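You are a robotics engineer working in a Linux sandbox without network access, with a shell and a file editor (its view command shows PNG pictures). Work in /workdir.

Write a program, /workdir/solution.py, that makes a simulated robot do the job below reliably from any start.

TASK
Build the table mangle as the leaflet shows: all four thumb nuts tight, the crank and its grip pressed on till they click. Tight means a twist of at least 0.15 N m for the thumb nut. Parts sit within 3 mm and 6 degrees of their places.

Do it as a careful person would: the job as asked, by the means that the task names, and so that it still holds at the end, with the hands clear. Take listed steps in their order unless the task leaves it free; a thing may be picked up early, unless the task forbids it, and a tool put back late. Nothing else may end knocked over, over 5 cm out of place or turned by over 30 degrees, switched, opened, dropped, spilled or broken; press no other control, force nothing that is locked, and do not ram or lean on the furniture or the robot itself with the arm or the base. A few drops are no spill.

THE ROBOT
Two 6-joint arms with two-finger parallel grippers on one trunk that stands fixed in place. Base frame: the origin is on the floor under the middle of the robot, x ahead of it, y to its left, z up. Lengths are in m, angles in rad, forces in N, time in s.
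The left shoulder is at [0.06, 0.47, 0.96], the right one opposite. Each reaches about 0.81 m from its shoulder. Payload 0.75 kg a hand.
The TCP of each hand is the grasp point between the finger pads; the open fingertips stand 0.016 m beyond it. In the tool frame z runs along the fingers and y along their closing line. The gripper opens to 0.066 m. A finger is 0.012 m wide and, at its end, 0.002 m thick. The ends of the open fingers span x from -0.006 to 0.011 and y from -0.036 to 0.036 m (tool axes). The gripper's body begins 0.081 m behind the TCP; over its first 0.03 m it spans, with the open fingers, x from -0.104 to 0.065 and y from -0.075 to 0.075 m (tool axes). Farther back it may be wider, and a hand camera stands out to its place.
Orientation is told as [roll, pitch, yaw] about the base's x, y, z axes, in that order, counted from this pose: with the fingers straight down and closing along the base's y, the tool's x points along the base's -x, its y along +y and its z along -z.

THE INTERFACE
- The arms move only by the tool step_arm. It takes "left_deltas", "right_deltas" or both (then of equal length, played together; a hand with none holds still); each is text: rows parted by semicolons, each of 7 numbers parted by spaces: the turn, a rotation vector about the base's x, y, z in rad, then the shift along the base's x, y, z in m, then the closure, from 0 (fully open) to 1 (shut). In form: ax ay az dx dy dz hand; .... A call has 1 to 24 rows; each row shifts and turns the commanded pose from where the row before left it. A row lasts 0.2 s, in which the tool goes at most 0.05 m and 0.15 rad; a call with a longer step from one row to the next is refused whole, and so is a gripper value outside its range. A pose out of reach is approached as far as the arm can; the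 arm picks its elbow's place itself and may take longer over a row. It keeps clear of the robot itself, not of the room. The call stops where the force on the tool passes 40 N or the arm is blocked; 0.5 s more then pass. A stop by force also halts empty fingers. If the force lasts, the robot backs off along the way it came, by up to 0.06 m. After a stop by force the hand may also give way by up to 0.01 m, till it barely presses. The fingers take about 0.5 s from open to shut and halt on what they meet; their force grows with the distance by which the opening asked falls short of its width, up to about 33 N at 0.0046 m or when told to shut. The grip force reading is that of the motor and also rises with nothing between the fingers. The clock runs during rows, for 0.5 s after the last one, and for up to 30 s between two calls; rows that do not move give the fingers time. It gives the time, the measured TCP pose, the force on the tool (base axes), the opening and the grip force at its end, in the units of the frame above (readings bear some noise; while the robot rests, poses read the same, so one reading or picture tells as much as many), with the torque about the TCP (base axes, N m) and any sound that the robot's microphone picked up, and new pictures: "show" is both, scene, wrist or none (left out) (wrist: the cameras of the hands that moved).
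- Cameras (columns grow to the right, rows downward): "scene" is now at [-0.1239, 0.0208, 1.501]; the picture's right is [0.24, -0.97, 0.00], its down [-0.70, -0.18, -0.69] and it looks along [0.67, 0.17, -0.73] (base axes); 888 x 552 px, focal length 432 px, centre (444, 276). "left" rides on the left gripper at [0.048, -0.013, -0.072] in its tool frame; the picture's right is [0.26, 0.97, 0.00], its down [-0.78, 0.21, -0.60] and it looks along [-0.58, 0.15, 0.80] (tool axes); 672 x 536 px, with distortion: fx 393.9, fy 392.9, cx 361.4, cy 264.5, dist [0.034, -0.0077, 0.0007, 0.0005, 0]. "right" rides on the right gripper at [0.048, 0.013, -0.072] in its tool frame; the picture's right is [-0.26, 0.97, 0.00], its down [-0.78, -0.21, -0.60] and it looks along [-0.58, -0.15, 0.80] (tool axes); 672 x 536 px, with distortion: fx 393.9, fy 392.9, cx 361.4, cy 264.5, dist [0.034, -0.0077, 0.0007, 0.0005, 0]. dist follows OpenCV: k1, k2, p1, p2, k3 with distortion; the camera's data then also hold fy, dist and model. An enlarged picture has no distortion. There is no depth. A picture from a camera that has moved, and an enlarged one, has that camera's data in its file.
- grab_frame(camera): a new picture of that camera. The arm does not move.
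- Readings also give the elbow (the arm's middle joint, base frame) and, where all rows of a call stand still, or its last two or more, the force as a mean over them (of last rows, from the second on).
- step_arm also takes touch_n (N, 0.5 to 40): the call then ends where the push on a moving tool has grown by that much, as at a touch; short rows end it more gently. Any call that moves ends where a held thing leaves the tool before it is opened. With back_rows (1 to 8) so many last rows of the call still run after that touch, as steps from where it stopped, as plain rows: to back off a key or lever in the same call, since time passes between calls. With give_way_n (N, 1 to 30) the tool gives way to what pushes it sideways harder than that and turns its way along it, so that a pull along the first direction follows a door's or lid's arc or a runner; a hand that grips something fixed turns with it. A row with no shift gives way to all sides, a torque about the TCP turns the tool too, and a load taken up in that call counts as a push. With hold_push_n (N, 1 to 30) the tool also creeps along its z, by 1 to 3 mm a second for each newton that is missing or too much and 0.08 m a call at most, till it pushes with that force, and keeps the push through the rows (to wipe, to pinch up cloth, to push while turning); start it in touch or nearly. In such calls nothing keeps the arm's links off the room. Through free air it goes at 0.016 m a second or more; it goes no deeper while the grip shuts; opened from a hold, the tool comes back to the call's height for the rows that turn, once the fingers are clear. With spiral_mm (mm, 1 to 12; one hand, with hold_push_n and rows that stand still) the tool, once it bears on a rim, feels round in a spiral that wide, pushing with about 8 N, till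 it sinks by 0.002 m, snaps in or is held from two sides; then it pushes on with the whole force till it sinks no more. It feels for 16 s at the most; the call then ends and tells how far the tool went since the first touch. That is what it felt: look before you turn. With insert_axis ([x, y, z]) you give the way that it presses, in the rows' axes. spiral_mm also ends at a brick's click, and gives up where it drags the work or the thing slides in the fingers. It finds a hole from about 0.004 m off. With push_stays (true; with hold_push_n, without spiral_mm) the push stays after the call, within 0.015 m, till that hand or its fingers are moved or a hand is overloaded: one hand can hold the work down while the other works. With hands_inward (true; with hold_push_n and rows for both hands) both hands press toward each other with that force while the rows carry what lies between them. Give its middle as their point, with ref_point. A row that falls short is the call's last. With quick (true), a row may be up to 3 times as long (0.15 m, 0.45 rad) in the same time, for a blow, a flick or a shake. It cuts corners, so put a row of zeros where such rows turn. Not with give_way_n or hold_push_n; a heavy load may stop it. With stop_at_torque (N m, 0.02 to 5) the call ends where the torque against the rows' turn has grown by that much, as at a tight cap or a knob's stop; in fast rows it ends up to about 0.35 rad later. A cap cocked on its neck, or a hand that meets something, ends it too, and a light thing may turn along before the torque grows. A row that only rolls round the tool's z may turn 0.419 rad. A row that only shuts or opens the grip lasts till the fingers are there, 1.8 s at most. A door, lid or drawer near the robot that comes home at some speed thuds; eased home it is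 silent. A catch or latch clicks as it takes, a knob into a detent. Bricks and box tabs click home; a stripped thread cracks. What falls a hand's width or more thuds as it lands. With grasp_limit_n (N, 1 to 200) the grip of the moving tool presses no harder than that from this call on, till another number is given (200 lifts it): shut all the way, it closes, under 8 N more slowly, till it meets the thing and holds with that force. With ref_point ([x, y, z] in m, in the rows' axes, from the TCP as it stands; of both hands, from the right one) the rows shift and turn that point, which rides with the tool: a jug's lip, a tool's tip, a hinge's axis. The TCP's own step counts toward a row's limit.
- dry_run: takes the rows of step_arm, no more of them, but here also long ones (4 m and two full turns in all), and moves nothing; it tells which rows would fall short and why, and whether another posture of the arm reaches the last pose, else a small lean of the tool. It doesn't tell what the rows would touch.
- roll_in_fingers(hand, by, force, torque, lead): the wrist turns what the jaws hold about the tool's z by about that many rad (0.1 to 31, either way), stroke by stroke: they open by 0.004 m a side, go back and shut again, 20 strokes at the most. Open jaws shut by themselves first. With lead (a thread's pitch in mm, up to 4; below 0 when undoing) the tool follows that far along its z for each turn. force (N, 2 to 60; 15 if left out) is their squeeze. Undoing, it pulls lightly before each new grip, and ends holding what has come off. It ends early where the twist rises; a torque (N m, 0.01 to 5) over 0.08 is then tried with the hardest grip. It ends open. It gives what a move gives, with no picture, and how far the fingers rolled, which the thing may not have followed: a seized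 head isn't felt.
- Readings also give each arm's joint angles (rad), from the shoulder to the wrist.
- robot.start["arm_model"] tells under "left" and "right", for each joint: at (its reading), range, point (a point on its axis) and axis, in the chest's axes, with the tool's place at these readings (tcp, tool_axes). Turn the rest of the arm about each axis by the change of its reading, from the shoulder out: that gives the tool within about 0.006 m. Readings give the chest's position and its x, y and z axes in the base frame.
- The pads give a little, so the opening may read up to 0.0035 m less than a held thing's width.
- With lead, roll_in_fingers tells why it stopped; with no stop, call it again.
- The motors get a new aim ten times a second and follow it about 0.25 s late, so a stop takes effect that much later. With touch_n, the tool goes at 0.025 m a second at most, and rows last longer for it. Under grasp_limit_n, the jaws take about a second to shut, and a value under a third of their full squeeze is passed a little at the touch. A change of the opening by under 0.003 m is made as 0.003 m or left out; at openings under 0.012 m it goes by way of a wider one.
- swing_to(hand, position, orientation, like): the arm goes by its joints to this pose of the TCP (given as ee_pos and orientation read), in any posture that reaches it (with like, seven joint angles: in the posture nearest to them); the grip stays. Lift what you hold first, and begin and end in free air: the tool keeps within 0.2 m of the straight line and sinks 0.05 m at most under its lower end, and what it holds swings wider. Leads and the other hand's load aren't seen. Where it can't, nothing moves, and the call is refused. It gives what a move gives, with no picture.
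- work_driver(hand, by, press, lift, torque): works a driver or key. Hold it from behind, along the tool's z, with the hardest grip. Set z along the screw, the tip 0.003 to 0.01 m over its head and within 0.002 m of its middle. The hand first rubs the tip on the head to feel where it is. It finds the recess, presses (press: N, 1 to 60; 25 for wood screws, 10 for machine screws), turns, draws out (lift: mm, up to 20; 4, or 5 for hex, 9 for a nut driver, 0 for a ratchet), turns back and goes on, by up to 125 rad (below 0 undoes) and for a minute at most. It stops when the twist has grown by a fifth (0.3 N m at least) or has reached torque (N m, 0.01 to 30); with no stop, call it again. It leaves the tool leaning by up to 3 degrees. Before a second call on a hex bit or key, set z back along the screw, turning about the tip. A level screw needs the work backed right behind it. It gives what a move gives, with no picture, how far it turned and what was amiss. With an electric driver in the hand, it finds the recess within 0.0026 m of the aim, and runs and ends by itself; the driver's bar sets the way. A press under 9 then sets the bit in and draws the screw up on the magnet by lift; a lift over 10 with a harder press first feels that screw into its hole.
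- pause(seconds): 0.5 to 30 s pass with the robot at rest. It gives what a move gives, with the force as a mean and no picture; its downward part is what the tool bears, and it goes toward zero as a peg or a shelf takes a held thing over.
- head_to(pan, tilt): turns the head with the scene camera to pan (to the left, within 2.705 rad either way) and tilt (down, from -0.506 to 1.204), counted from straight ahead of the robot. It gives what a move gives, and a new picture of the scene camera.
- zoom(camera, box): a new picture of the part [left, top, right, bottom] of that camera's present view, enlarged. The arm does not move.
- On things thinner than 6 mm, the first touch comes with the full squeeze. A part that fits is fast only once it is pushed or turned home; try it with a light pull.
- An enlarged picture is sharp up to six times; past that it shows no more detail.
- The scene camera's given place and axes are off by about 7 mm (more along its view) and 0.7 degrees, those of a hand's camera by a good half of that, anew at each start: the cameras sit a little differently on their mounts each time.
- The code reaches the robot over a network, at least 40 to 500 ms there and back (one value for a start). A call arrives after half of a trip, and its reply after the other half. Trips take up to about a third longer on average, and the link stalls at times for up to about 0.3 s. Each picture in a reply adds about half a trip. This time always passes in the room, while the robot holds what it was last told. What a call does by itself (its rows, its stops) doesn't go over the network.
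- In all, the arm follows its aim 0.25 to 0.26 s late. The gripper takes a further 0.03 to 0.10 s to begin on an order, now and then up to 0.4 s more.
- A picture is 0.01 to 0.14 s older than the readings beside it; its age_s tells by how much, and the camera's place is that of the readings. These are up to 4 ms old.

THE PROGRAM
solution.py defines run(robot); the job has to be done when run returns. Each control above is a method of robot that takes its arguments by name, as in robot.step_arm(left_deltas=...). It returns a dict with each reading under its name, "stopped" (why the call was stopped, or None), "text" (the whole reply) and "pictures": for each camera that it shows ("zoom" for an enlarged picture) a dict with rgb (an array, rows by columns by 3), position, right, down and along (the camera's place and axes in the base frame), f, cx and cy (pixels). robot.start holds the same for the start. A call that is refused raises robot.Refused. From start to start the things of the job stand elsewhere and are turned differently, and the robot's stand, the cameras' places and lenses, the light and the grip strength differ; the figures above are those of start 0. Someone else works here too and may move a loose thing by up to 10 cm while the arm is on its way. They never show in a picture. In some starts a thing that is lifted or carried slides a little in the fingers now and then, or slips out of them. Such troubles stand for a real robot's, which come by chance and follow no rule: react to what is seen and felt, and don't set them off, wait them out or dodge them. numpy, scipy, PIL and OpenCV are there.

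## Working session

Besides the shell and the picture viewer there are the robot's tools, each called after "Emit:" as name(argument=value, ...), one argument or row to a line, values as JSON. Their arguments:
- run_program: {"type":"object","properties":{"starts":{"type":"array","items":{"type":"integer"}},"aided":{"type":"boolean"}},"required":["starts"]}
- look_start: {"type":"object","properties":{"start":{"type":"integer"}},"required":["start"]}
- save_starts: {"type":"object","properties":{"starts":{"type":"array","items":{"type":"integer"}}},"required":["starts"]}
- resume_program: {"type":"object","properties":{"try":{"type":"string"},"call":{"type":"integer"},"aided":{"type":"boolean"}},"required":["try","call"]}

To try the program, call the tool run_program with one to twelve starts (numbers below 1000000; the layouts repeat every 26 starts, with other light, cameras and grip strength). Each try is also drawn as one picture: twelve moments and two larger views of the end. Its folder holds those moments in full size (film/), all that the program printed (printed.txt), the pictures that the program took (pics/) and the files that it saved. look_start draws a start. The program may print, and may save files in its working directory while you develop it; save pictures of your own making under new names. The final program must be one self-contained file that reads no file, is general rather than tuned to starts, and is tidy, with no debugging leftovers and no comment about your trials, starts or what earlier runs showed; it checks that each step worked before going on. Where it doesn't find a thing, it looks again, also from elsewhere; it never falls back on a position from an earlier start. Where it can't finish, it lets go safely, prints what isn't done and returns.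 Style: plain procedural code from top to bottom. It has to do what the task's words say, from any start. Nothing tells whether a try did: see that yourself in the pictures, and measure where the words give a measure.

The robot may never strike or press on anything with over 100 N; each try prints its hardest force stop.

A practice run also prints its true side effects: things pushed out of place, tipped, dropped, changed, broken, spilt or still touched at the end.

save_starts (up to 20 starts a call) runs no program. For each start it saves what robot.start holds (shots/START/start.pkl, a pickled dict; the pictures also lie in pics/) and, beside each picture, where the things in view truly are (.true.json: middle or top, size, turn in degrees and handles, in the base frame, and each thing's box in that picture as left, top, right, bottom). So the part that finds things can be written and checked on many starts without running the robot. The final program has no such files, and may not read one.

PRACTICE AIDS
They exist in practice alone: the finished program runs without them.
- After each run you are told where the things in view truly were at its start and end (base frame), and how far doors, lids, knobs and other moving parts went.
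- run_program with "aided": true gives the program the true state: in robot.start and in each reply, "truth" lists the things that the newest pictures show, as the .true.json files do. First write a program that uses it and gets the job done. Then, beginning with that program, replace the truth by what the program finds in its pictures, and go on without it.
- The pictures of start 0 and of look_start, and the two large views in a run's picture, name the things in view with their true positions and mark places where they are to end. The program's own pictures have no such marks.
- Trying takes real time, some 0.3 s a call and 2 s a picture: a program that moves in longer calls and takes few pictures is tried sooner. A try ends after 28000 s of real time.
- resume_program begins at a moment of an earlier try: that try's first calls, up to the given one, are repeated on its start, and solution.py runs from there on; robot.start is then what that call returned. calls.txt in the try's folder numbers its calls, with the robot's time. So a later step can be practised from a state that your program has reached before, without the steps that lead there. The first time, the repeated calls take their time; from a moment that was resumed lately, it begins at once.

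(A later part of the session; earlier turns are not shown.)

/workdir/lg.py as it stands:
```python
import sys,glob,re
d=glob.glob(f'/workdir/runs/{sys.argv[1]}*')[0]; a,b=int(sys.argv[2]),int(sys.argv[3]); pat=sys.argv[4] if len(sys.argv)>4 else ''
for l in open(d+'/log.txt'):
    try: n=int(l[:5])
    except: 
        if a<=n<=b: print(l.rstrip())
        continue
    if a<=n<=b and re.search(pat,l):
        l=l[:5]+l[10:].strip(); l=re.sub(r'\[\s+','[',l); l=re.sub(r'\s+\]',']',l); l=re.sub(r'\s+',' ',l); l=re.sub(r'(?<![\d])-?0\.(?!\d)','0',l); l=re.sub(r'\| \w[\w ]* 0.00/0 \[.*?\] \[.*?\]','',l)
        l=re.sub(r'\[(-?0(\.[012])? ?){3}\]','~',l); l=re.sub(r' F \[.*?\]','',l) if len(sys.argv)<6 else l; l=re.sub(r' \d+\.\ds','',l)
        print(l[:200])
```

Emit:
run_program(
  starts=[320,327,332,336],
)

```text
start 320: the program ran to its end; ended at 2910 s after 1448 calls; force stops 0; side effects: none; picture: runs/039_start320/film.png
truly, at the start (base frame, m): drip pan middle [0.518, 0.025, 0.76], turned -90.0 degrees; side frame middle [0.513, 0.505, 0.829], turned -90.0 degrees; lower bearing middle [0.426, 0.526, 0.761], turned -119.0 degrees; upper bearing middle [0.342, 0.53, 0.766], turned -156.0 degrees; rubber buffer middle [0.291, 0.072, 0.759], turned 176.0 degrees; side frame middle [0.513, 0.58, 0.829], turned -90.0 degrees; lower bearing middle [0.435, 0.601, 0.761], turned -133.0 degrees; rubber buffer middle [0.284, -0.005, 0.759], turned 112.0 degrees; drive roller middle [0.317, 0.241, 0.774], turned 0.0 degrees; top roller middle [0.387, 0.25, 0.774], turned 0.0 degrees; top bar middle [0.428, 0.43, 0.763], turned 0.0 degrees; thumb nut middle [0.286, -0.094, 0.757], turned 137.0 degrees; thumb nut middle [0.337, -0.035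, 0.757], turned 72.0 degrees; thumb nut middle [0.371, 0.044, 0.757], turned 37.0 degrees; thumb nut middle [0.44, -0.033, 0.757], turned -69.0 degrees; crank middle [0.397, -0.023, 0.759], turned 85.0 degrees
truly, at the end (base frame, m): drip pan middle [0.508, 0.249, 0.776], turned -90.0 degrees; side frame middle [0.508, 0.156, 0.845], turned -90.0 degrees; lower bearing middle [0.509, 0.346, 0.813], turned -90.0 degrees; upper bearing middle [0.508, 0.156, 0.883], turned -90.0 degrees; rubber buffer middle [0.508, 0.157, 0.899], turned -90.0 degrees; side frame middle [0.508, 0.346, 0.845], turned -90.0 degrees; lower bearing middle [0.509, 0.157, 0.813], turned -90.0 degrees; upper bearing middle [0.508, 0.346, 0.883], turned -90.0 degrees; rubber buffer middle [0.508, 0.346, 0.899], turned 90.0 degrees; drive roller middle [0.509, 0.243, 0.826], turned 0.0 degrees; top roller middle [0.508, 0.253, 0.866], turned 0.0 degrees; top bar middle [0.509, 0.252, 0.922], turned -90.0 degrees; thumb nut middle [0.484, 0.156, 0.924], turned 120.0 degrees; thumb nut middle [0.532, 0.156, 0.924], turned 100.0 degrees; thumb nut middle [0.532, 0.346, 0.924], turned 27.0 degrees; thumb nut middle [0.484, 0.346, 0.924], turned -61.0 degrees
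AMISS ['the crank seems to sit off its place']

start 327: the program ran to its end; ended at 3451 s after 1951 calls; force stops 3, the hardest at 40 N; side effects: none; picture: runs/039_start327/film.png
truly, at the start (base frame, m): drip pan middle [0.433, 0.076, 0.76], turned -88.0 degrees; side frame middle [0.463, 0.555, 0.829], turned -90.0 degrees; lower bearing middle [0.411, 0.665, 0.761], turned 85.0 degrees; upper bearing middle [0.274, 0.586, 0.766], turned -28.0 degrees; rubber buffer middle [0.537, -0.047, 0.749], turned -87.0 degrees; side frame middle [0.463, 0.63, 0.829], turned -90.0 degrees; upper bearing middle [0.27, 0.646, 0.766], turned -29.0 degrees; rubber buffer middle [0.339, 0.002, 0.759], turned 34.0 degrees; drive roller middle [0.267, 0.29, 0.774], turned 0.0 degrees; top roller middle [0.337, 0.3, 0.774], turned 0.0 degrees; top bar middle [0.378, 0.48, 0.763], turned 0.0 degrees; thumb nut middle [0.233, 0.021, 0.757], turned -124.0 degrees; thumb nut middle [0.325, 0.068, 0.757], turned -124.0 degrees; thumb nut middle [0.285, -0.028, 0.757], turned -176.0 degrees; thumb nut middle [0.238, -0.033, 0.757], turned 137.0 degrees; crank middle [0.469, -0.047, 0.773], turned 180.0 degrees
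truly, at the end (base frame, m): drip pan middle [0.46, 0.302, 0.776], turned -90.0 degrees; side frame middle [0.459, 0.207, 0.845], turned -90.0 degrees; lower bearing middle [0.459, 0.207, 0.813], turned 90.0 degrees; upper bearing middle [0.459, 0.397, 0.883], turned -90.0 degrees; rubber buffer middle [0.459, 0.397, 0.899], turned 90.0 degrees; side frame middle [0.459, 0.397, 0.845], turned -90.0 degrees; lower bearing middle [0.458, 0.398, 0.813], turned -90.0 degrees; upper bearing middle [0.459, 0.207, 0.883], turned -90.0 degrees; rubber buffer middle [0.459, 0.208, 0.899], turned 91.0 degrees; drive roller middle [0.458, 0.294, 0.826], turned 0.0 degrees; top roller middle [0.459, 0.304, 0.866], turned 0.0 degrees; top bar middle [0.459, 0.303, 0.922], turned -90.0 degrees; thumb nut middle [0.435, 0.397, 0.924], turned -127.0 degrees; thumb nut middle [0.483, 0.207, 0.924], turned -112.0 degrees; thumb nut middle [0.483, 0.397, 0.924], turned -128.0 degrees; thumb nut middle [0.435, 0.207, 0.924], turned 64.0 degrees
AMISS []

start 332: the program ran to its end; ended at 2673 s after 1473 calls; force stops 3, the hardest at 40 N; side effects: none; picture: runs/039_start332/film.png
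truly, at the start (base frame, m): drip pan middle [0.468, -0.125, 0.76], turned -90.0 degrees; side frame middle [0.463, 0.355, 0.829], turned -90.0 degrees; lower bearing middle [0.241, 0.479, 0.758], turned -178.0 degrees; upper bearing middle [0.313, 0.378, 0.766], turned -178.0 degrees; rubber buffer middle [0.245, -0.13, 0.759], turned -128.0 degrees; side frame middle [0.463, 0.43, 0.829], turned -90.0 degrees; lower bearing middle [0.389, 0.454, 0.761], turned -169.0 degrees; upper bearing middle [0.306, 0.431, 0.766], turned 79.0 degrees; rubber buffer middle [0.265, -0.219, 0.759], turned -167.0 degrees; drive roller middle [0.267, 0.09, 0.774], turned 0.0 degrees; top roller middle [0.337, 0.1, 0.774], turned 0.0 degrees; top bar middle [0.378, 0.28, 0.763], turned 0.0 degrees; thumb nut middle [0.329, -0.263, 0.757], turned -74.0 degrees; thumb nut middle [0.329, -0.173, 0.757], turned -114.0 degrees; thumb nut middle [0.377, -0.142, 0.757], turned -171.0 degrees; thumb nut middle [0.327, -0.1, 0.757], turned -31.0 degrees
truly, at the end (base frame, m): drip pan middle [0.459, 0.1, 0.776], turned -90.0 degrees; side frame middle [0.459, 0.195, 0.845], turned -90.0 degrees; lower bearing middle [0.459, 0.196, 0.813], turned 90.0 degrees; upper bearing middle [0.458, 0.005, 0.882], turned 90.0 degrees; rubber buffer middle [0.459, 0.006, 0.898], turned 90.0 degrees; side frame middle [0.459, 0.005, 0.845], turned 90.0 degrees; lower bearing middle [0.459, 0.005, 0.813], turned -90.0 degrees; upper bearing middle [0.458, 0.195, 0.882], turned 90.0 degrees; rubber buffer middle [0.459, 0.195, 0.898], turned -93.0 degrees; drive roller middle [0.46, 0.093, 0.826], turned 0.0 degrees; top roller middle [0.458, 0.101, 0.866], turned 0.0 degrees; top bar middle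 [0.458, 0.101, 0.922], turned -90.0 degrees; thumb nut middle [0.435, 0.195, 0.924], turned 137.0 degrees; thumb nut middle [0.435, 0.005, 0.924], turned 39.0 degrees; thumb nut middle [0.483, 0.195, 0.924], turned 162.0 degrees; thumb nut middle [0.483, 0.005, 0.924], turned -62.0 degrees
AMISS []

start 336: the program ran to its end; ended at 3988 s after 1591 calls; force stops 3, the hardest at 40 N; side effects: none; picture: runs/039_start336/film.png
truly, at the start (base frame, m): drip pan middle [0.618, -0.125, 0.76], turned -90.0 degrees; side frame middle [0.613, 0.355, 0.829], turned -90.0 degrees; lower bearing middle [0.508, 0.383, 0.761], turned 47.0 degrees; upper bearing middle [0.39, 0.297, 0.766], turned -96.0 degrees; rubber buffer middle [0.451, -0.062, 0.759], turned -108.0 degrees; side frame middle [0.613, 0.43, 0.829], turned -90.0 degrees; lower bearing middle [0.439, 0.385, 0.761], turned -171.0 degrees; upper bearing middle [0.415, 0.458, 0.766], turned 166.0 degrees; rubber buffer middle [0.513, -0.155, 0.759], turned -90.0 degrees; drive roller middle [0.417, 0.09, 0.774], turned 0.0 degrees; top roller middle [0.487, 0.1, 0.774], turned 0.0 degrees; top bar middle [0.528, 0.28, 0.763], turned 0.0 degrees; thumb nut middle [0.475, -0.112, 0.757], turned 166.0 degrees; thumb nut middle [0.389, -0.183, 0.757], turned -115.0 degrees; thumb nut middle [0.473, -0.154, 0.757], turned -141.0 degrees; thumb nut middle [0.426, -0.26, 0.757], turned -131.0 degrees
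truly, at the end (base frame, m): drip pan middle [0.609, 0.097, 0.776], turned -90.0 degrees; side frame middle [0.609, 0.003, 0.845], turned -90.0 degrees; lower bearing middle [0.61, 0.193, 0.813], turned -90.0 degrees; upper bearing middle [0.609, 0.003, 0.882], turned -90.0 degrees; rubber buffer middle [0.609, 0.192, 0.898], turned -90.0 degrees; side frame middle [0.609, 0.192, 0.845], turned -90.0 degrees; lower bearing middle [0.61, 0.003, 0.813], turned -90.0 degrees; upper bearing middle [0.61, 0.192, 0.882], turned 90.0 degrees; rubber buffer middle [0.609, 0.004, 0.898], turned -90.0 degrees; drive roller middle [0.608, 0.089, 0.826], turned 0.0 degrees; top roller middle [0.61, 0.098, 0.866], turned 0.0 degrees; top bar middle [0.608, 0.097, 0.922], turned -90.0 degrees; thumb nut middle [0.585, 0.003, 0.925], turned -88.0 degrees; thumb nut middle [0.633, 0.003, 0.924], turned -54.0 degrees; thumb nut middle [0.425, -0.26, 0.757], turned -131.0 degrees; crank middle [0.69, -0.263, 0.749], turned 81.0 degrees
CRASH RuntimeError('time cap')
```

```bash
cd /workdir && for r in 039_start320 039_start327 039_start332 039_start336; do echo $r; grep "=== STEP\|END" runs/$r/log.txt | awk '{printf "%s:%s/%s ", $5, $1, $(NF-2)} END {print ""}'; grep -n "STOPPED" runs/$r/log.txt | cut -c1-110; done
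```

```text
039_start320
0:26/149 1:112/316 2:141/381 3:189/484 4:238/602 5:278/699 6:329/831 7:381/977 8:438/1125 9:489/1264 10:547/1442 11:613/1702 12:662/1823 13:834/2581 14:926/3130 15:1023/3631 16:1120/4084 17:1321/4641 18:1412/STEP 5033:1448/5033 
039_start327
0:25/123 1:97/260 2:126/323 3:160/399 4:198/495 5:240/610 6:293/747 7:337/861 8:370/958 9:399/1041 10:462/1272 11:560/1615 12:610/1754 13:704/2195 14:787/2682 15:921/3406 16:996/3841 17:1144/4380 18:1906/STEP 6612:1951/6612 
1360:1051 2211       STOPPED step_arm stopped in row 1 (right hand): the force on the tool passed its limit at
1363:1053 2213       STOPPED step_arm stopped in row 1 (right hand): the force on the tool passed its limit at
1414:1107 2282      STOPPED step_arm stopped in row 4 (right hand): the force on the tool passed its limit at 
039_start332
0:24/120 1:100/249 2:144/345 3:178/412 4:217/513 5:317/675 6:382/824 7:441/984 8:481/1085 9:516/1169 10:587/1421 11:667/1692 12:722/1829 13:889/2429 14:981/2905 15:1102/3528 16:1260/4134 17:1393/4507 18:1465/STEP 4699:1473/4699 
937: 834 1351    STOPPED step_arm stopped in row 16 (left hand): the held thing left the tool; the commanded p
1308:1161 2090        STOPPED step_arm stopped in row 4 (right hand): the force on the tool passed its limit a
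1311:1168 2099        STOPPED step_arm stopped in row 4 (right hand): the force on the tool passed its limit a
1321:1179 2114        STOPPED step_arm stopped in row 15 (right hand): the force on the tool passed its limit 
039_start336
0:24/127 1:156/384 2:201/504 3:240/583 4:346/847 5:389/970 6:474/1189 7:532/1350 8:597/1523 9:635/1632 10:739/1990 11:791/2171 12:852/2336 13:1304/6241 14:1476/7033 8006:1591/8006 
477: 411  742      STOPPED step_arm stopped in row 4 (left hand): the force on the tool passed its limit at 40
481: 417  748        STOPPED step_arm stopped in row 3 (left hand): the force on the tool passed its limit at 
485: 422  753      STOPPED step_arm stopped in row 3 (left hand): the force on the tool passed its limit at 40
1274:1199 2894       STOPPED step_arm stopped in row 4 (left hand): the held thing left the tool; the commande
1298:1218 2926       STOPPED step_arm stopped in row 5 (left hand): the held thing left the tool; the commande
1309:1227 2940       STOPPED step_arm stopped in row 5 (left hand): the held thing left the tool; the commande
1320:1238 2958       STOPPED step_arm stopped in row 6 (left hand): the held thing left the tool; the commande
1382:1298 3158       STOPPED step_arm stopped in row 6 (left hand): the held thing left the tool; the commande
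```

View /workdir/runs/039_start320/film.png

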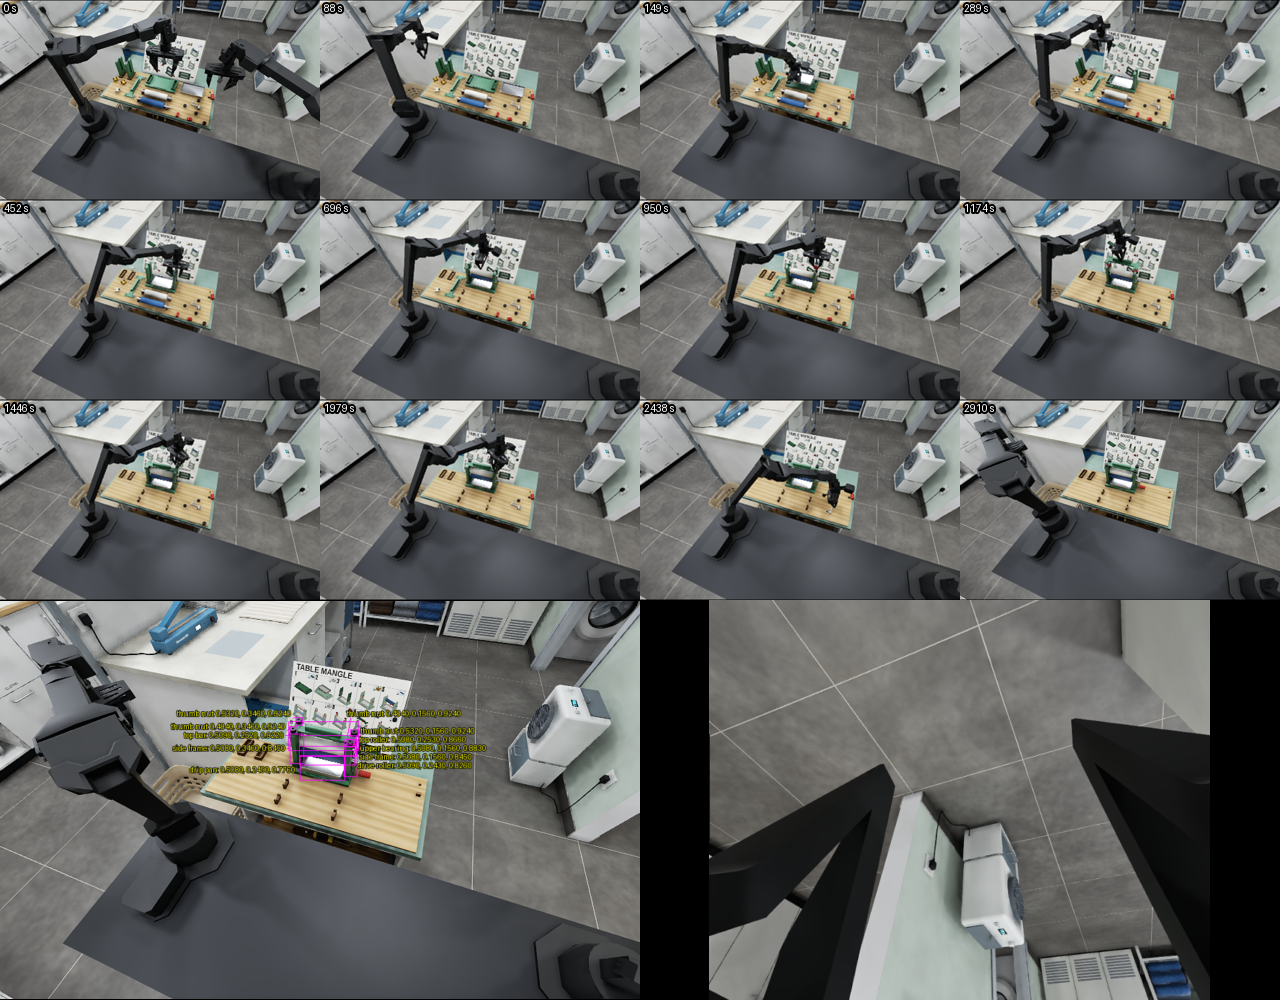

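```bash
cd /workdir && python lg.py 039_start336 852 1304 "STOP|plan|seated|===|insert =|slide_to|fit_part|pick =|PICK|nut|SCREW|screw_on|wrench|spin|stance|reach_for" | cut -c1-170 | head -150
```

```text
 852 seated True [-0.6 -0.8 159.4] ~ seat [-0.6 0 159.2] ~
 852 fit_part = True
 852 === STEP 12 ('thumb nut', (-1, 1)) real 2336 cpu 214
 852 plan thumb nut [-135.5 -254.2 0.1] ~ right cost 8.8 n2 w22 z@pick [6. 0 -8.] z@stop [8. 0 -6.] [-197.5 -45. 10.8]
 852 plan thumb nut [-219.6 -283.1 0.1] [-0.1 0.1 0.8] right cost 2.6 n1 w22 z@pick [4. -7. -5.] z@stop [7. 4. -5.] goal
 852 plan thumb nut [-182.5 -360.3 0.3] [-0.1 0 1.1] right cost 2.6 n1 w22 z@pick [-6. 6. -5.] z@stop [7. 4. -5.] goal
 852 plan thumb nut [-62.1 -183. 0.2] ~ right cost 8.7 n2 w22 z@pick [8. 0 -6.] z@stop [-6. 3. -8.] [-211.5 -211.3 10.8]
 852 PICK
 856 look r [-4.6 -2. -5.5] [-0.5 0 0] | thumb nut 0.77/96 [0.4 -0.2 0.3] ~
 859 look r [-0.1 -0.5 -0.5] ~ | thumb nut 0.75/107 [-0.2 0.3 0.1] [0 0 1.1]
 863 look r [-0.6 -0.3 0] ~ | thumb nut 0.67/84 ~ [0.1 0 0.7]
 864 reach_for = True
 867 pick = True
 867 plan thumb nut [-219.6 -284. 43.8] [0.7 -0.1 2.8] right cost 2.0 n1 w22 z@pick [5. -7. -5.] z@stop [6. 6. -5.] goal
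 898 slide_to 4.0 True [0.6 -1. 7.2]
 898 insert = True
 903 look r [1.7 -0.8 0.6] ~ | thumb nut 0.78/89 [0.6 -0.6 0.9] ~
 903 seated True [23.6 -95.5 173.6] ~ seat [23. -95. 166.7] ~
 903 SCREW_ON
 903 stance ('left', 54)
 909 look l [-3.1 -5. -2.3] [0.4 -0.6 0.9] | thumb nut 0.76/99 [-0.1 -0.4 0.1] [-0.3 0.1 0]
 912 look l [-1.2 -0.7 -0.6] [0.1 -0.2 0.5] | thumb nut 0.76/118 ~ ~
 917 look l [-0.5 -0.4 -0.4] [0 -0.1 0.3] | thumb nut 0.74/135 ~ ~
 922 reach_for = True
 949 look l [-1.9 -0.7 -0.6] ~ | thumb nut 0.75/137 [0.2 0.2 1.3] ~
 998 look l [-1. -1.1 -0.8] [0.1 -0.1 0.3] | thumb nut 0.71/133 [0 -0.1 0.8] ~
1064 look l [-2.4 -0.9 -1.] [0.1 -0.3 -0.1] | thumb nut 0.68/134 [0 0.3 0.1] ~
1129 look l [-2.8 -1.3 -0.9] [-0.1 -0.1 0.5] | thumb nut 0.62/125 [0 -0.3 -0.4] ~
1164 look l [-1.2 -1.1 -0.2] ~ | thumb nut 0.71/93 [0.2 0.7 0.5] [0.6 1.7 -0.1]
1193 look l [-1. -0.5 -0.7] ~ | thumb nut 0.74/89 [-0.1 0.3 0.6] [-0.5 -0.9 -0.2]
1199 STOPPED step_arm stopped in row 4 (left hand): the held thing left the tool; the commanded pose is now the measured one
1202 wrench 0.08
1211 wrench 0.24
1218 STOPPED step_arm stopped in row 5 (left hand): the held thing left the tool; the commanded pose is now the measured one
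1221 wrench 0.04
1227 STOPPED step_arm stopped in row 5 (left hand): the held thing left the tool; the commanded pose is now the measured one
1230 wrench 0.09
1238 STOPPED step_arm stopped in row 6 (left hand): the held thing left the tool; the commanded pose is now the measured one
1241 wrench 0.13
1274 look l [-4.4 -1.8 -2.] [0.2 -0.4 1.1] | thumb nut 0.60/104 [0 0.1 0.7] [-0.2 -0.6 0]
1284 wrench 0.27
1294 wrench 0.17
1298 STOPPED step_arm stopped in row 6 (left hand): the held thing left the tool; the commanded pose is now the measured one
1301 wrench 0.25
1304 screw_on = True
1304 fit_part = True
1304 === STEP 13 ('thumb nut', (1, 1)) real 6241 cpu 235
1304 plan thumb nut [-135.3 -253.9 0.6] [-0.1 0 0.3] right cost 6.6 n2 w22 z@pick [0 0 -10.] z@stop [0 0 -10.] [-205. -155. 0]
1304 plan thumb nut [-182.2 -360.2 0.2] [0.1 0.1 1.] right cost 6.6 n2 w22 z@pick [0 0 -10.] z@stop [0 0 -10.] [-205. -155. 0]
1304 plan thumb nut [-62.1 -183. 0.2] ~ right cost 6.7 n2 w22 z@pick [2. 2. -9.] z@stop [2. 2. -9.] [-165. -155. 0]
1304 PICK
```

```bash
cd /workdir && python lg.py 039_start327 996 1951 "STOP|plan|seated|===|insert =|ease_on =|push_on|fit_part|pick =|PICK|swing|stance|HANG|hang|snap|press_home|set_aside|SEARCH|STUDY|inspect crank|put_down" | cut -c1-170 | head -120
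```

```text
 996 fit_part = True
 996 === STEP 16 ('crank', 0) real 3841 cpu 225
 996 plan crank [35.6 -347. 0.4] [-69.2 69.1 -69.6] right cost 7.7 n1 w22 z@pick [5. -1. -9.] z@stop [4. 9. -2.] goal
 996 PICK
1012 pick = True
1012 plan crank [35. -349.3 41.6] [-70. 68.7 -69.6] right cost 6.6 n1 w22 z@pick [5. -1. -9.] z@stop [3. 9. -3.] goal
1051 STOPPED step_arm stopped in row 1 (right hand): the force on the tool passed its limit at 40 N (the readings are from after the stop); the commanded pose is now the 
1053 STOPPED step_arm stopped in row 1 (right hand): the force on the tool passed its limit at 40 N (the readings are from after the stop); the commanded pose is now the 
1054 ease_on = True
1098 ease_on = True
1104 push_on = True
1104 insert = True
1107 STOPPED step_arm stopped in row 4 (right hand): the force on the tool passed its limit at 40 N (the readings are from after the stop); the commanded pose is now the 
1111 swing 117.5 -> -71.8 0.35 hub [1.3 -111.9 76.3] base [0.6 0.3 0] ~
1111 stance ('left', array([6., 7., -5.]), array([-5., 7., 4.]))
1136 TEXT step_arm heard: snap
1136 push 18 [-3. -150.3 82.5] [4. -29. -1.] snap
1138 press_home = True
1144 swing -71.7 -> 0.8 0.67 hub [1. -111. 76.1] base [0.8 0.5 0] ~
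1144 seated True [1. -111. 76.1] [-0.2 0.8 -0.2] seat [1.2 -112.1 76.5] ~
1144 fit_part = True
1144 === STEP 17 ('grip', 0) real 4380 cpu 258
1144 HANG_CRANK
1144 hang_crank = True
1144 plan grip [-197.9 -225.7 10.9] [-0.1 -0.3 121.2] left cost 2.2 n1 w22 z@pick [0 0 -10.] z@stop [7. 0 -7.] goal
1144 PICK
1160 pick = True
1160 plan grip [-198.3 -224.7 55.7] [0.4 -0.1 120.5] left cost 1.5 n1 w22 z@pick [0 0 -10.] z@stop [7. 0 -7.] goal
1189 ease_on = False
1219 ease_on = False
1247 ease_on = False
1278 ease_on = False
1310 ease_on = False
1338 ease_on = False
1367 ease_on = False
1371 push_on = False
1371 insert = False
1371 fit_part = False
1371 plan grip [-2.6 -165.3 26.4] [-1.2 -44.6 -0.3] left cost 1.5 n1 w22 z@pick [7. 0 -7.] z@stop [7. 0 -7.] goal
1398 ease_on = False
1423 ease_on = False
1453 ease_on = False
1482 ease_on = False
1509 ease_on = False
1536 ease_on = False
1564 ease_on = False
1568 push_on = False
1568 insert = False
1568 fit_part = False
1568 plan grip [-3.7 -164.6 28.2] [-1.5 -44.7 -0.8] left cost 1.5 n1 w22 z@pick [7. 0 -7.] z@stop [7. 0 -7.] goal
1597 ease_on = False
1623 ease_on = False
1651 ease_on = False
1678 ease_on = False
1706 ease_on = False
1736 ease_on = False
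1762 ease_on = False
1766 push_on = False
1766 insert = False
1766 fit_part = False
1777 plan grip [-197.8 -225.9 10.9] [-0.2 -0.4 121.1] left cost 1.8 n1 w22 z@pick [0 0 -10.] z@stop [7. 0 -7.] goal
1777 STUDY
1784 plan grip [-196.7 -226.8 10.] [-3. 0.5 121.6] left cost 1.6 n1 w22 z@pick [0 0 -10.] z@stop [7. 0 -7.] goal
1784 PICK
1801 pick = True
1801 plan grip [-196.8 -228.4 56.3] [-3.8 1. 121.3] left cost 1.1 n1 w22 z@pick [0 0 -10.] z@stop [7. 0 -7.] goal
1830 ease_on = False
1867 ease_on = True
1873 push_on = True
1873 insert = True
1879 stance ('right', array([1., 8., -6.]), array([1., -6., -8.]))
1904 TEXT step_arm heard: snap
1904 push 18 [-11.2 -186.2 35.2] [6. -12. -3.] snap
1906 press_home = True
1906 seated True [-9.5 -133.8 26.] [-0.2 0 -1.2] seat [-11.4 -132.5 26.9] [-1.2 0 -1.4]
1906 fit_part = True
1906 === STEP 18 finish
1910 swing 13.1 -> 10.0 0.67 hub [-0.3 -110. 75.8] base [1.1 0.9 0.1] [0 0 -0.3]
1910 HANG_CRANK
1947 swing 0.0 -> 0.3 0.69 hub [0.1 -110.2 75.9] base [1. 1.1 0.1] [0 0 -0.3]
1947 hang_crank = True
1951 inspect crank 0.70 [0.1 -0.4 0] at [0.1 -141.9 50.8]
```

```bash
cd /workdir && python lg.py 039_start320 1120 1448 "STOP|plan|seated|===|insert =|ease_on =|push_on|fit_part|pick =|PICK|swing|stance|HANG|hang|snap|press_home|set_aside|SEARCH|STUDY|inspect|put_down" | cut -c1-170 | head -70; echo; python lg.py 039_start332 1100 1473 "STOP|plan|seated|===|insert =|ease_on =|push_on|fit_part|pick =|PICK|swing|stance|HANG|hang|snap|press_home|set_aside|SEARCH|STUDY|inspect crank|put_down" | cut -c1-170 | head -70
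```

```text
1120 fit_part = True
1120 === STEP 16 ('crank', 0) real 4084 cpu 252
1120 plan crank [-136.6 -294.9 10.2] [63.5 -68.6 67.1] right cost 14.5 n2 w22 z@pick [2. -1. -10.] z@stop [1. 2. -10.] [-151.6 -268. 11.]
1120 PICK
1141 pick = True
1141 plan crank [-139.1 -295. 56.8] [62.8 -68.4 66.8] right cost 13.3 n2 w22 z@pick [2. -1. -10.] z@stop [1. 2. -10.] [-151.6 -268. 11.]
1150 plan crank [-151.6 -269.7 11.] [122.4 0 132.] left cost 7.3 n1 w22 z@pick [-2. -3. -9.] z@stop [5. 3. -8.] goal
1150 PICK
1166 pick = True
1166 plan crank [-151.4 -268.4 51.3] [121.5 -1.1 132.6] left cost 13.1 n2 w22 z@pick [-2. -3. -9.] z@stop [0 -4. -9.] [-143.2 -293.2 11.]
1176 plan crank [-141.2 -295.5 11.] [-105.7 -28.3 -114.1] left cost 7.1 n1 w22 z@pick [0 -4. -9.] z@stop [5. 3. -8.] goal
1176 PICK
1193 pick = True
1193 plan crank [-140.4 -293.4 48.6] [-104.9 -27.2 -114.2] left cost 5.1 n1 w22 z@pick [0 -4. -9.] z@stop [5. 4. -8.] goal
1224 ease_on = False
1270 ease_on = True
1276 push_on = True
1276 insert = True
1288 swing -104.0 -> -0.5 0.50 hub [0.1 -115.8 75.4] base [0.3 0 0] ~
1288 stance ('right', array([3., 9., -4.]), array([-5., 5., 7.]))
1314 TEXT step_arm heard: snap
1314 push 30 [1.7 -148.7 82.9] [-2. -27. 2.] snap
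1316 press_home = True
1321 swing -0.4 -> 5.8 0.51 hub [-0.9 -113.5 76.3] base [0.5 0.1 0] ~
1321 seated True [-0.9 -113.5 76.3] [-0.1 5.8 -0.5] seat [-0.4 -115.7 76.1] [-0.2 0 -0.3]
1321 fit_part = True
1321 === STEP 17 ('grip', 0) real 4641 cpu 307
1321 HANG_CRANK
1321 hang_crank = True
1321 plan grip [12.4 -363. 10.7] [0.2 -0.2 -80.1] right cost 6.0 n1 w22 z@pick [4. 5. -7.] z@stop [6. 5. -6.] goal
1321 PICK
1339 pick = True
1339 plan grip [10.9 -358.3 56.] [0.9 1. -79.] right cost 3.7 n1 w22 z@pick [4. 5. -8.] z@stop [6. 5. -6.] goal
1377 ease_on = True
1383 push_on = True
1383 insert = True
1389 stance ('right', array([1., 8., -5.]), array([2., -6., -8.]))
1410 TEXT step_arm heard: snap
1410 push 18 [-9.6 -184.9 33.8] [7. -8. -6.] snap
1412 press_home = True
1412 seated True [-3.6 -135.3 25.7] [0.4 -0.2 0.3] seat [-1.9 -133.2 26.3] [0.2 0 -0.5]
1412 fit_part = True
1412 === STEP 18 finish
1416 swing 1.9 -> 5.0 0.51 hub [-0.5 -113. 76.6] base [0.4 0.4 0] [0 0 -0.3]
1416 HANG_CRANK
1444 swing 0.0 -> 2.5 0.51 hub [0.2 -113.4 76.8] base [0.3 0.5 0] [0 0 -0.4]
1444 hang_crank = True
1448 inspect drip pan 0.77 ~ at [-0.5 -1.3 25.8]
1448 inspect frame 0.77 [0 -0.3 0] at [-0.5 -94.2 95.3]
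1448 inspect frame 0.72 [-0.2 0.7 0] at [0 95.7 95.]
1448 inspect lower bearing 0.73 ~ at [-0.1 -93.7 63.8]
1448 inspect lower bearing 0.37 ~ at [-0.7 94.8 63.8]
1448 inspect drive roller 0.60 ~ at [0.3 -10.9 76.3]
1448 inspect top roller 0.61 ~ at [-0.7 -0.1 116.5]
1448 inspect upper bearing 0.76 ~ at [-0.4 -94.2 133.3]
1448 inspect upper bearing 0.60 ~ at [-1.1 95.7 133.1]
1448 inspect buffer 0.59 [-0.1 0.9 0] at [-0.9 -93.7 149.1]
1448 inspect buffer 0.00 ~ at [-0.1 95.1 148.8]
1448 inspect top bar 0.71 ~ at [-0.1 1.6 172.4]
1448 inspect thumb nut 0.74 [-0.2 0.6 -0.1] at [23.4 -94.4 175.3]
1448 inspect thumb nut 0.75 [-0.2 0.2 0.4] at [23.2 95.2 175.1]
1448 inspect thumb nut 0.77 ~ at [-25. -94. 175.3]
1448 inspect thumb nut 0.76 [0.1 0.4 0.1] at [-24.6 95.8 174.7]
1448 inspect crank 0.61 [-0.1 1.5 -0.1] at [-1.2 -143.4 51.9]

1102 fit_part = True
1102 === STEP 15 ('thumb nut', (1, -1)) real 3528 cpu 234
1102 plan thumb nut [-129.2 -363.2 0.4] [-0.4 0.2 2.5] right cost 6.5 n1 w22 z@pick [-6. 6. -5.] z@stop [4. 8. -5.] goal
1102 PICK
1119 pick = True
1119 plan thumb nut [-123.2 -367.4 46.7] [-0.2 -1.1 1.2] None
1128 plan thumb nut [-205.5 -345. 0.2] [-0.2 -1.1 1.2] right cost 7.6 n1 w22 z@pick [-7. 4. -5.] z@stop [4. 8. -5.] goal
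1128 STUDY
1136 plan thumb nut [-205.8 -341.3 0] [0 0 0.8] right cost 7.3 n1 w22 z@pick [-6. 6. -5.] z@stop [4. 8. -5.] goal
1136 PICK
1147 pick = True
1147 plan thumb nut [-204.3 -344.5 45.3] [-0.8 -0.7 1.2] right cost 14.5 n1 w22 z@pick [-6. 6. -5.] z@stop [4. 7. -5.] goal
1161 STOPPED step_arm stopped in row 4 (right hand): the force on the tool passed its limit at 40 N (the readings are from after the stop); the commanded pose is now the 
1168 STOPPED step_arm stopped in row 4 (right hand): the force on the tool passed its limit at 40 N (the readings are from after the stop); the commanded pose is now the 
1179 STOPPED step_arm stopped in row 15 (right hand): the force on the tool passed its limit at 40 N (the readings are from after the stop); the commanded pose is now the
1193 insert = True
1198 seated True [-24.7 94.9 174.] [0.1 -0.3 0.1] seat [-25. 94.9 167.7] ~
1198 stance ('left', 0)
1260 fit_part = True
1260 === STEP 16 ('crank', 0) real 4134 cpu 264
1260 plan crank [-69.9 -167. 10.9] [-120.8 -5.6 -128.4] left cost 12.6 n2 w8 z@pick [1. -5. -9.] z@stop [0 -9. -5.] [-198.5 -315. 0]
1260 PICK
1279 pick = True
1279 plan crank [-67.6 -167. 52.5] [-119.3 -5.7 -130.1] left cost 9.3 n2 w8 z@pick [1. -5. -9.] z@stop [0 -9. -5.] [-198.5 -315. 0]
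1289 plan crank [-197.5 -316.3 0] [-69.3 -69.3 69.3] right cost 2.0 n1 w22 z@pick [0 0 -10.] z@stop [0 10. 0] goal
1289 PICK
1296 pick = False
1296 plan crank [-205.3 -312.2 7.9] [-43.8 -58.3 68.7] right cost 1.1 n1 w22 z@pick [1. 0 -10.] z@stop [-2. 9. -4.] goal
1296 STUDY
1303 plan crank [-205.6 -318.6 3.3] [-56. -57.8 77.7] right cost 1.2 n1 w22 z@pick [1. 0 -10.] z@stop [0 9. -3.] goal
1303 PICK
1315 pick = True
1315 plan crank [-202.3 -317.2 47.1] [-55.4 -59.2 77.2] right cost 1.1 n1 w22 z@pick [1. 0 -10.] z@stop [0 9. -3.] goal
1350 ease_on = True
1356 push_on = True
1356 insert = True
1365 swing -0.1 -> 2.4 0.71 hub [0.7 -114. 76.4] base [0.1 -0.4 0.1] ~
1365 stance ('right', array([0, 9., -5.]), array([0, 5., 9.]))
1386 TEXT step_arm heard: snap
1386 push 18 [1. -152. 75.9] [-5. -24. 0] snap
1388 press_home = True
1393 swing 2.5 -> 2.3 0.71 hub [0.7 -112.3 76.5] base [0.3 -0.3 0.1] ~
1393 seated True [0.7 -112.3 76.5] [0 2.3 0] seat [1. -113.2 76.5] ~
1393 fit_part = True
1393 === STEP 17 ('grip', 0) real 4507 cpu 316
1393 HANG_CRANK
1393 hang_crank = True
1393 plan grip [3.6 -359.8 10.4] [-0.2 -0.4 137.7] right cost 4.5 n1 w22 z@pick [1. -3. -10.] z@stop [7. 2. -7.] goal
1393 PICK
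1412 pick = True
1412 plan grip [4.3 -360.9 52.5] [-1.1 -1.1 140.3] right cost 3.8 n1 w22 z@pick [1. -3. -10.] z@stop [7. 2. -7.] goal
1453 ease_on = True
1456 TEXT step_arm heard: snap
1456 push 12 [-6.4 -162. 35.2] [-3. -14. -2.] snap
1459 push_on = True
1459 insert = True
1465 press_home = True
1465 seated True [1.8 -134.4 24.5] [-0.5 -0.1 -0.1] seat [2.8 -134.5 26.1] [-0.5 0 -0.2]
1465 fit_part = True
1465 === STEP 18 finish
1470 swing -1.9 -> 1.9 0.71 hub [1. -112.1 76.7] base [0.4 -0.1 0.1] ~
1470 HANG_CRANK
1470 hang_crank = True
1473 inspect crank 0.74 ~ at [0.1 -143.5 51.5]
```

```bash
cd /workdir && python lg.py 039_start327 1160 1222 "" | cut -c1-190 | head -80; python lg.py 039_start327 1222 1906 "look.*crank" | cut -c1-150 | awk 'NR%6==0' | head -30
```

```text
1160 look l ~ ~ | held 0.50/116 [-0.2 -0.8 0.1] [0.2 -0.7 0.6]
1160 pick = True
1160 plan grip [-198.3 -224.7 55.7] [0.4 -0.1 120.5] left cost 1.5 n1 w22 z@pick [0 0 -10.] z@stop [7. 0 -7.] goal
1160 FIT_PART
1160 INSERT
1162 move l 25 by [165.3 4.7 -34.] miss [1. -2.2 2.5]
1164 look l [-1.9 4.5 -3.3] [0 1.7 -0.5] | held 0.55/116 ~ ~ | crank 0.72/90 [0.1 0.5 0.1] ~
1164 PUSH_ON
1165 move l 2 by [1. 10.7 1.2] miss [-0.7 1.9 -3.8]
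1167 look l [-0.3 0.6 -0.1] ~ | held 0.84/130 [0.1 1. -0.1] [0.2 0.5 -0.8] | crank 0.71/94 ~ ~
1167 LINE_UP
1168 settle [1.8 -0.6 4.7 0.3 0 -0.2] -> 1.2 in 1
1170 look l [-0.3 0.4 -0.6] ~ | held 0.83/131 ~ ~ | crank 0.73/100 ~ ~
1170 line_up = True
1170 EASE_ON
1172 creep 1.3 [-0.2 -35.1 -0.5] [0.3 0 -0.1] [7. -14. -9.]
1173 creep 1.3 [-0.5 -34.1 -0.8] ~ [7. -12. -8.]
1174 creep 1.3 [-0.8 -32.5 -0.9] ~ [8. -13. -9.]
1175 creep 1.1 [-0.4 -31.9 -0.5] ~ [7. -11. -10.]
1176 creep 1.3 [-0.2 -30.1 0.2] ~ [7. -12. -10.]
1178 look l [0.6 0.2 0.5] ~ | held 0.83/131 ~ ~ | crank 0.82/74 ~ ~
1179 creep 1.3 [0.3 -28.2 1.3] ~ [7. -12. -9.]
1180 creep 1.0 [-0.1 -27. 0.5] [0.2 0 0.3] [6. -9. -9.]
1182 look l ~ ~ | held 0.83/131 ~ ~ | crank 0.84/69 ~ ~
1183 creep 1.3 [0 -26.3 0.9] [0.1 0 0.3] [5. -9. -9.]
1184 creep 1.3 [-0.2 -25.2 0.5] [0.3 0 0.2] [6. -12. -8.]
1185 creep 1.3 [0 -23.7 -0.5] ~ [7. -11. -8.]
1186 creep 1.3 [-0.6 -22.3 -0.6] ~ [7. -13. -8.]
1187 creep 1.3 [-1.1 -22.3 -0.7] ~ [9. -14. -10.]
1188 creep 1.3 [-1.7 -22. -0.4] ~ [9. -15. -10.]
1189 creep 1.3 [-1.3 -21.9 0] ~ [6. -14. -10.]
1189 ease_on = False
1192 look l [-0.2 -0.1 -0.5] ~ | held 0.82/131 ~ ~ | crank 0.83/66 [-1. 0.2 -0.1] [0 1.8 -0.1]
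1193 move l 3 by [-0.1 -11.3 0.1] miss [-1.9 1.4 -1.1] C
1196 look l [0.4 0.3 0.1] ~ | held 0.84/131 ~ ~ | crank 0.76/90 ~ ~
1196 LINE_UP
1196 line_up = True
1196 EASE_ON
1198 creep 1.3 [0.5 -36. 2.2] [-0.3 0 0] [6. -11. -6.]
1199 creep 0.6 [0.3 -34.8 1.6] [-0.3 0 0.1] [6. -10. -5.]
1200 creep 0.9 [-0.2 -34.4 1.3] ~ [3. -4. -5.]
1201 creep 1.3 [-0.9 -33.8 0.7] ~ [5. -9. -6.]
1202 creep 1.3 [-0.3 -32.2 0.4] ~ [6. -10. -5.]
1203 creep 1.3 [-0.6 -31.1 -0.4] ~ [6. -10. -6.]
1204 creep 1.3 [-1.1 -29.2 -1.5] ~ [5. -11. -8.]
1206 look l [-0.1 0.3 -0.5] ~ | held 0.83/131 ~ ~ | crank 0.81/70 ~ ~
1207 creep 0.2 [-0.9 -28.3 -1.9] ~ [4. -8. -8.]
1208 creep 0.3 [-0.4 -27.7 -2.] [0.4 0 -0.1] [6. -12. -8.]
1209 creep 0.3 [0 -27.8 -0.2] ~ [6. -11. -10.]
1210 creep 1.3 [-0.4 -26.6 -0.7] [0.3 0 -0.1] [7. -12. -9.]
1212 look l [-0.1 0.7 -0.1] ~ | held 0.83/131 ~ ~ | crank 0.83/68 ~ ~
1213 creep 1.3 [-0.4 -24.6 -0.3] ~ [3. -5. -6.]
1214 creep 1.3 [-0.1 -23.9 -0.2] ~ [6. -11. -9.]
1215 creep 1.3 [0.1 -23. -0.3] [0.3 0 0.1] [7. -12. -9.]
1216 creep 1.3 [-0.4 -21.8 -0.7] [0.3 0 0.2] [7. -12. -9.]
1217 creep 1.3 [-0.7 -21.7 -0.7] [0.3 0 0] [8. -14. -10.]
1218 creep 1.3 [-1.1 -21.6 -0.6] ~ [9. -15. -11.]
1219 creep 1.3 [-1.4 -21.4 -0.4] [0.3 0 -0.2] [8. -16. -10.]
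1219 ease_on = False
1222 look l [0.3 -0.4 0.2] ~ | held 0.82/131 ~ ~ | crank 0.84/64 [-0.6 0.2 -0.1] [0 1. -0.1]
1254 look l [0.1 0.4 -0.2] ~ | held 0.84/131 ~ ~ | crank 0.71/91 ~ ~
1288 look l [0.4 0.1 0.3] ~ | held 0.83/131 ~ ~ | crank 0.72/97 ~ ~
1331 look l ~ ~ | held 0.83/131 ~ ~ | crank 0.82/68 ~ ~
1374 look l [-0.2 0.4 -0.5] ~ | held 0.84/131 ~ ~ | crank 0.72/93 [0.3 0.2 0] [-0.1 -0.8 0]
1411 look l ~ ~ | held 0.83/131 ~ ~ | crank 0.74/69 ~ [0 -0.3 0.1]
1445 look l ~ ~ | held 0.84/131 ~ ~ | crank 0.67/67 ~ ~
1489 look l [0 0.7 0] ~ | held 0.84/132 ~ ~ | crank 0.70/89 ~ ~
1529 look l [-0.1 0.1 -0.3] ~ | held 0.83/131 ~ ~ | crank 0.83/63 ~ ~
1571 look l [0.2 0.4 -0.1] ~ | held 0.84/131 ~ ~ | crank 0.71/94 [0.3 0.3 0] [-0.1 -1. 0.1]
1604 look l [-0.2 0.8 -0.4] ~ | held 0.84/132 ~ ~ | crank 0.59/84 ~ [0 -0.4 0.2]
1644 look l [-0.4 0.4 -0.1] ~ | held 0.81/132 ~ ~ | crank 0.83/61 ~ ~
1685 look l [0.1 0.3 -0.2] ~ | held 0.84/132 ~ ~ | crank 0.61/89 [0.3 -0.1 0.2] ~
1723 look l [0 0.3 -0.2] ~ | held 0.84/133 ~ ~ | crank 0.76/77 ~ ~
1765 look l [0.2 0.7 -0.2] ~ | held 0.83/133 ~ ~ | crank 0.81/67 [-0.3 0.2 -0.1] [0.1 0.8 -0.1]
1837 look l [0.2 1. -0.1] ~ | held 0.84/131 ~ ~ | crank 0.62/97 [0.4 0.1 -0.1] ~
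```

```bash
cd /workdir && cat ov.py | head -30; cat src/55_look.py
```

```text
from dev import *
d=glob.glob(f'runs/{sys.argv[1]}*')[0]; ims=[]; lab=[]; S=float(os.environ.get('S',1))
F=sorted(glob.glob(d+'/ov/*.jpg')); N=np.array([int(f[-8:-4]) for f in F])
for a in sys.argv[2:]:
    k=np.abs(N-int(a)).argmin(); im=Image.open(F[k]); im=im.point(lambda v:255*(v/255)**.8); ims.append(im.resize((int(im.width*S),int(im.height*S)),Image.LANCZOS)); lab.append(N[k])
sheet(ims,cols=min(len(ims),2 if S>.8 else 3 if S>.55 else 4),labels=lab)


# ---------------------------------------------------------------- looking

# A hand's camera sees too little of these, so the head looks at them too.
LONG_PARTS = ("drip pan", "drive roller", "top roller", "top bar")
PUSH_FITS = ("crank", "grip")
BASE_DRIFT = spread((0.06, 0.06, 0.002), (0.002, 0.002, 0.02))


def screens_of(cell, but=None):
    """What can stand in the way of a camera or a hand, apart from the parts and their holders."""
    arms = [dict(body, rides=False) for hand in cell["hands"].values() if hand is not but for body in bodies(hand)]
    return [thing_at("table", np.eye(4)), thing_at("leaflet", np.eye(4)), thing_at("platform", pose(cell["chest"] - cell["origin"]))] + arms


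def fixed(things):
    return [{key: value for key, value in thing.items() if key != "cov"} for thing in things]


def among(thing, things):
    return any(thing is other for other in things)


def without(things, *these):
    return [thing for thing in things if not among(thing, these)]


def widened(item, factor):
    return dict(item, cov=item["cov"] * factor ** 2)


def fixed_fingers(hand):
    return [dict(body, rides=False) for body in bodies(hand, T=tool(hand))[:2]]


def hand_view(cell, hand):
    reply = take_readings(cell, cell["robot"].grab_frame(camera=hand["side"]))
    return dict(view_of(reply["pictures"][hand["side"]]), pose=tool(hand) @ hand["mount"], rides=True)


def scene_view(cell, points, margin=12):
    """An enlarged picture from the head of the space around the points."""
    pixels = project(cell["scene"], points)[0]
    middle, half = (pixels.max(0) + pixels.min(0)) / 2, (pixels.max(0) - pixels.min(0)) / 2 + margin
    size = np.array(cell["scene"]["size"])
    half = size * np.clip((half / size).max(), 1 / 12, 0.5)
    middle = np.clip(middle, half, size - half)
    reply = take_readings(cell, cell["robot"].zoom(camera="scene", box=[int(round(v)) for v in (*(middle - half), *(middle + half))]))
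    view = view_of(reply["pictures"]["zoom"])
    return dict(view, pose=cell["scene"]["fix"] @ view["told"])


def calibrate_mount(cell, hand):
    """Finds from the fingers' outlines how the camera truly sits on the hand. Edges within the dark fingers are hidden for the search."""
    view = dict(hand_view(cell, hand), pose=hand["mount"])
    fingers = [dict(body, rides=False) for body in bodies(hand, T=np.eye(4))[:2]]
    rig, light = {"pivot": hand["mount"][:3, 3], "cov": spread(4.5, 0.4)}, view["rgb"].max(2, keepdims=True)
    outlines = dict(view, rgb=np.maximum(light, np.uint8(0.55 * np.median(light[silhouette(view, fingers) == 0]))).repeat(3, 2), smooth={})
    for seen in (view, outlines):
        fit = match([view], fingers, (), rig, (4, 4), search(seen, fingers, (), rig, count=6)["steps"])
        if fit["score"] > hand["mount score"]:
            hand.update({"mount": fit["views"][0]["pose"], "mount score": fit["score"]})


def slip_of(hand, shift, angle):
    """The covariance of the held part's step when it slides (mm) and pivots (degrees) between the pads."""
    R = tool(hand)[:3, :3]
    lever = np.eye(6)
    lever[:3, 3:] = np.cross(np.eye(3), middle_of(hand["held"]) - carry(tool(hand), TIP)).T
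    lever = lever @ block_diag(R, R)
    return lever @ spread(shift * np.array([1, 0.06, 1]), angle * np.array([0.15, 1, 0.15])) @ lever.T


def evidence(fit):
    """How many more edge points of a fit found an edge than would by chance."""
    return fit["counts"].sum() * (fit["score"] - 0.25)


def find_held(view, hand, others):
    """The fit of the held part, searched for more widely where it shows less well than it did."""
    part = hand["held"]
    fit, prior = search(view, [part], others), part
    if fit["score"] < max(0.5, part["best"] - 0.07):
        slipped = dict(part, cov=part["cov"] + slip_of(hand, 8, 8) + 9 * play_of(part) * (part["name"] == "crank"))
        wide = max(scatter(view, [slipped], others), key=merit)
        if wide["score"] > fit["score"] + 0.08 and evidence(wide) > evidence(fit) + 8:
            fit, prior = wide, slipped
    part["best"] = max(fit["score"], part["best"] - 0.02)
    return fit, prior


def checked_merit(fit, screens):
    """A fit's merit, less what it gets wrong of the wood's border."""
    shown, due, zone = wood_of(fit["views"][0], fit["things"] + [ridden(thing, fit["lift"]) for thing in screens])
    return merit(fit) - 0.1 * cv2.erode((zone & (shown != due)).astype(np.uint8), np.ones((3, 3), np.uint8)).sum() / (fit["counts"].sum() + 100)


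def find_hand(view, hand, marks, screens):
    """The fit of the bench in a hand's picture. Parallel edges can mislead, so a wider search may overrule it."""
    rig = rig_of(hand)
    fit = search(view, marks, screens, rig)
    rivals = scatter(view, marks, screens, dict(rig, cov=rig["cov"] + 4 * WANDER), 6)
    least = max(map(merit, [fit] + rivals)) - 0.07
    value, rival = max(((checked_merit(rival, screens), rival) for rival in [fit] + rivals if merit(rival) > least), key=lambda pair: pair[0])
    margin = 0.055 if rig["cov"].diagonal()[:3].sum() > (3.5 * MM) ** 2 else 0.17 if hand["held"] and hand["held"]["name"] == "drip pan" else 0.11
    if value > checked_merit(fit, screens) + max(margin, 12 / (rival["counts"].sum() + 1)):
        fit = rival
        hand["cov"][12:, 12:] += 4 * WANDER
    for factor in (2, 4):
        if fit["score"] < 0.36:
            wide = search(view, marks, screens, widened(rig, factor), count=6)
            if wide["score"] > fit["score"] + max(0.06, 18 / (wide["counts"].sum() + 1)):
                fit = wide
                hand["cov"][12:, 12:] += rig["cov"] * factor ** 2
    return fit


def look(cell, hand, focus=()):
    """Takes a picture and learns from it where the hand, what it holds and the things near it are.

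    The things in focus are searched for one by one. Each thing's "score" and "count" then tell how
    well and how much of it the picture showed. Gives the view, or None if the bench wasn't recognised.
    """
    view, held = hand_view(cell, hand), hand["held"]
    screens = screens_of(cell, hand) + [dict(body, margin=0.6 * MM) for body in bodies(hand, T=tool(hand))[:2]]
    things = [thing for thing in cell["things"] if thing is held or among(thing, focus) or in_view(view, thing)]
    priors, steps, in_hand = list(things), np.zeros((len(things) + 1, 6)), []
    for k, thing in enumerate(things):
        if thing is held:
            fit, priors[k] = find_held(view, hand, screens + without(things, held))
            steps[k + 1], in_hand = fit["steps"][1], fixed(fit["things"])
    fit = find_hand(view, hand, fixed(without(things, held)), screens + in_hand)
    if fit["score"] < 0.2 and fit["counts"].sum() > 120:
        return None
    steps[0], aligned = fit["steps"][0], dict(fit["views"][0], rides=False)
    for k, thing in enumerate(things):
        if among(thing, focus):
            others = [ridden(t, fit["lift"]) for t in screens + in_hand] + without(things, held, thing)
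            steps[k + 1] = search(aligned, [thing], others)["steps"][1]
    watched = [t for t in things if t["name"] in LONG_PARTS and (t is held or among(t, focus) and not t.get("mounted"))
               or t["name"] in PUSH_FITS and (t is held and focus or t.get("mounted") and among(t, focus))][:1]
    views = [view] + [dict(scene_view(cell, carry(t["pose"], t["shape"]["corners"])), screens=bodies(hand, T=tool(hand))[2:]) for t in watched]
    fit = match(views, priors, screens, rig_of(hand), (12, 7, 4) if watched else (7, 4), steps)
    learn_error(hand, fit["steps"][0], fit["covs"][0])
    for k, thing in enumerate(things):
        thing.update(score=fit["scores"][k], count=fit["counts"][k])
        if "cov" in thing and thing["count"] >= 15 and thing["score"] > 0.28:
            drift = BASE_DRIFT if thing["name"] == "base" else spread(0.15, 0.2 * min(1, 0.03 / thing["shape"]["radius"]))
            thing.update(pose=fit["things"][k]["pose"], cov=fit["covs"][k + 1] + drift)
            if thing is held:
                hand["grasp"] = inverse(tool(hand)) @ thing["pose"]
    return dict(fit["views"][0], rides=False)
```

```bash
cd /workdir && S=.9 python ov.py 039_start327 1170 1182 1192 1222; ls runs/039_start327/ov | sed -n '/^.*11[6-9]/p' | head -30 | tr '\n' ' '; ls runs/039_start327/pics | awk -F_ '{print $2}' | sort | uniq -c
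```

```text
0118.jpg 1160.jpg 1164.jpg 1167.jpg 1170.jpg 1178.jpg 1182.jpg 1192.jpg 1196.jpg     354 left.json
    354 left.png
     35 right.json
     35 right.png
      2 scene.json
      2 scene.png
    192 zoom.json
    192 zoom.png
```

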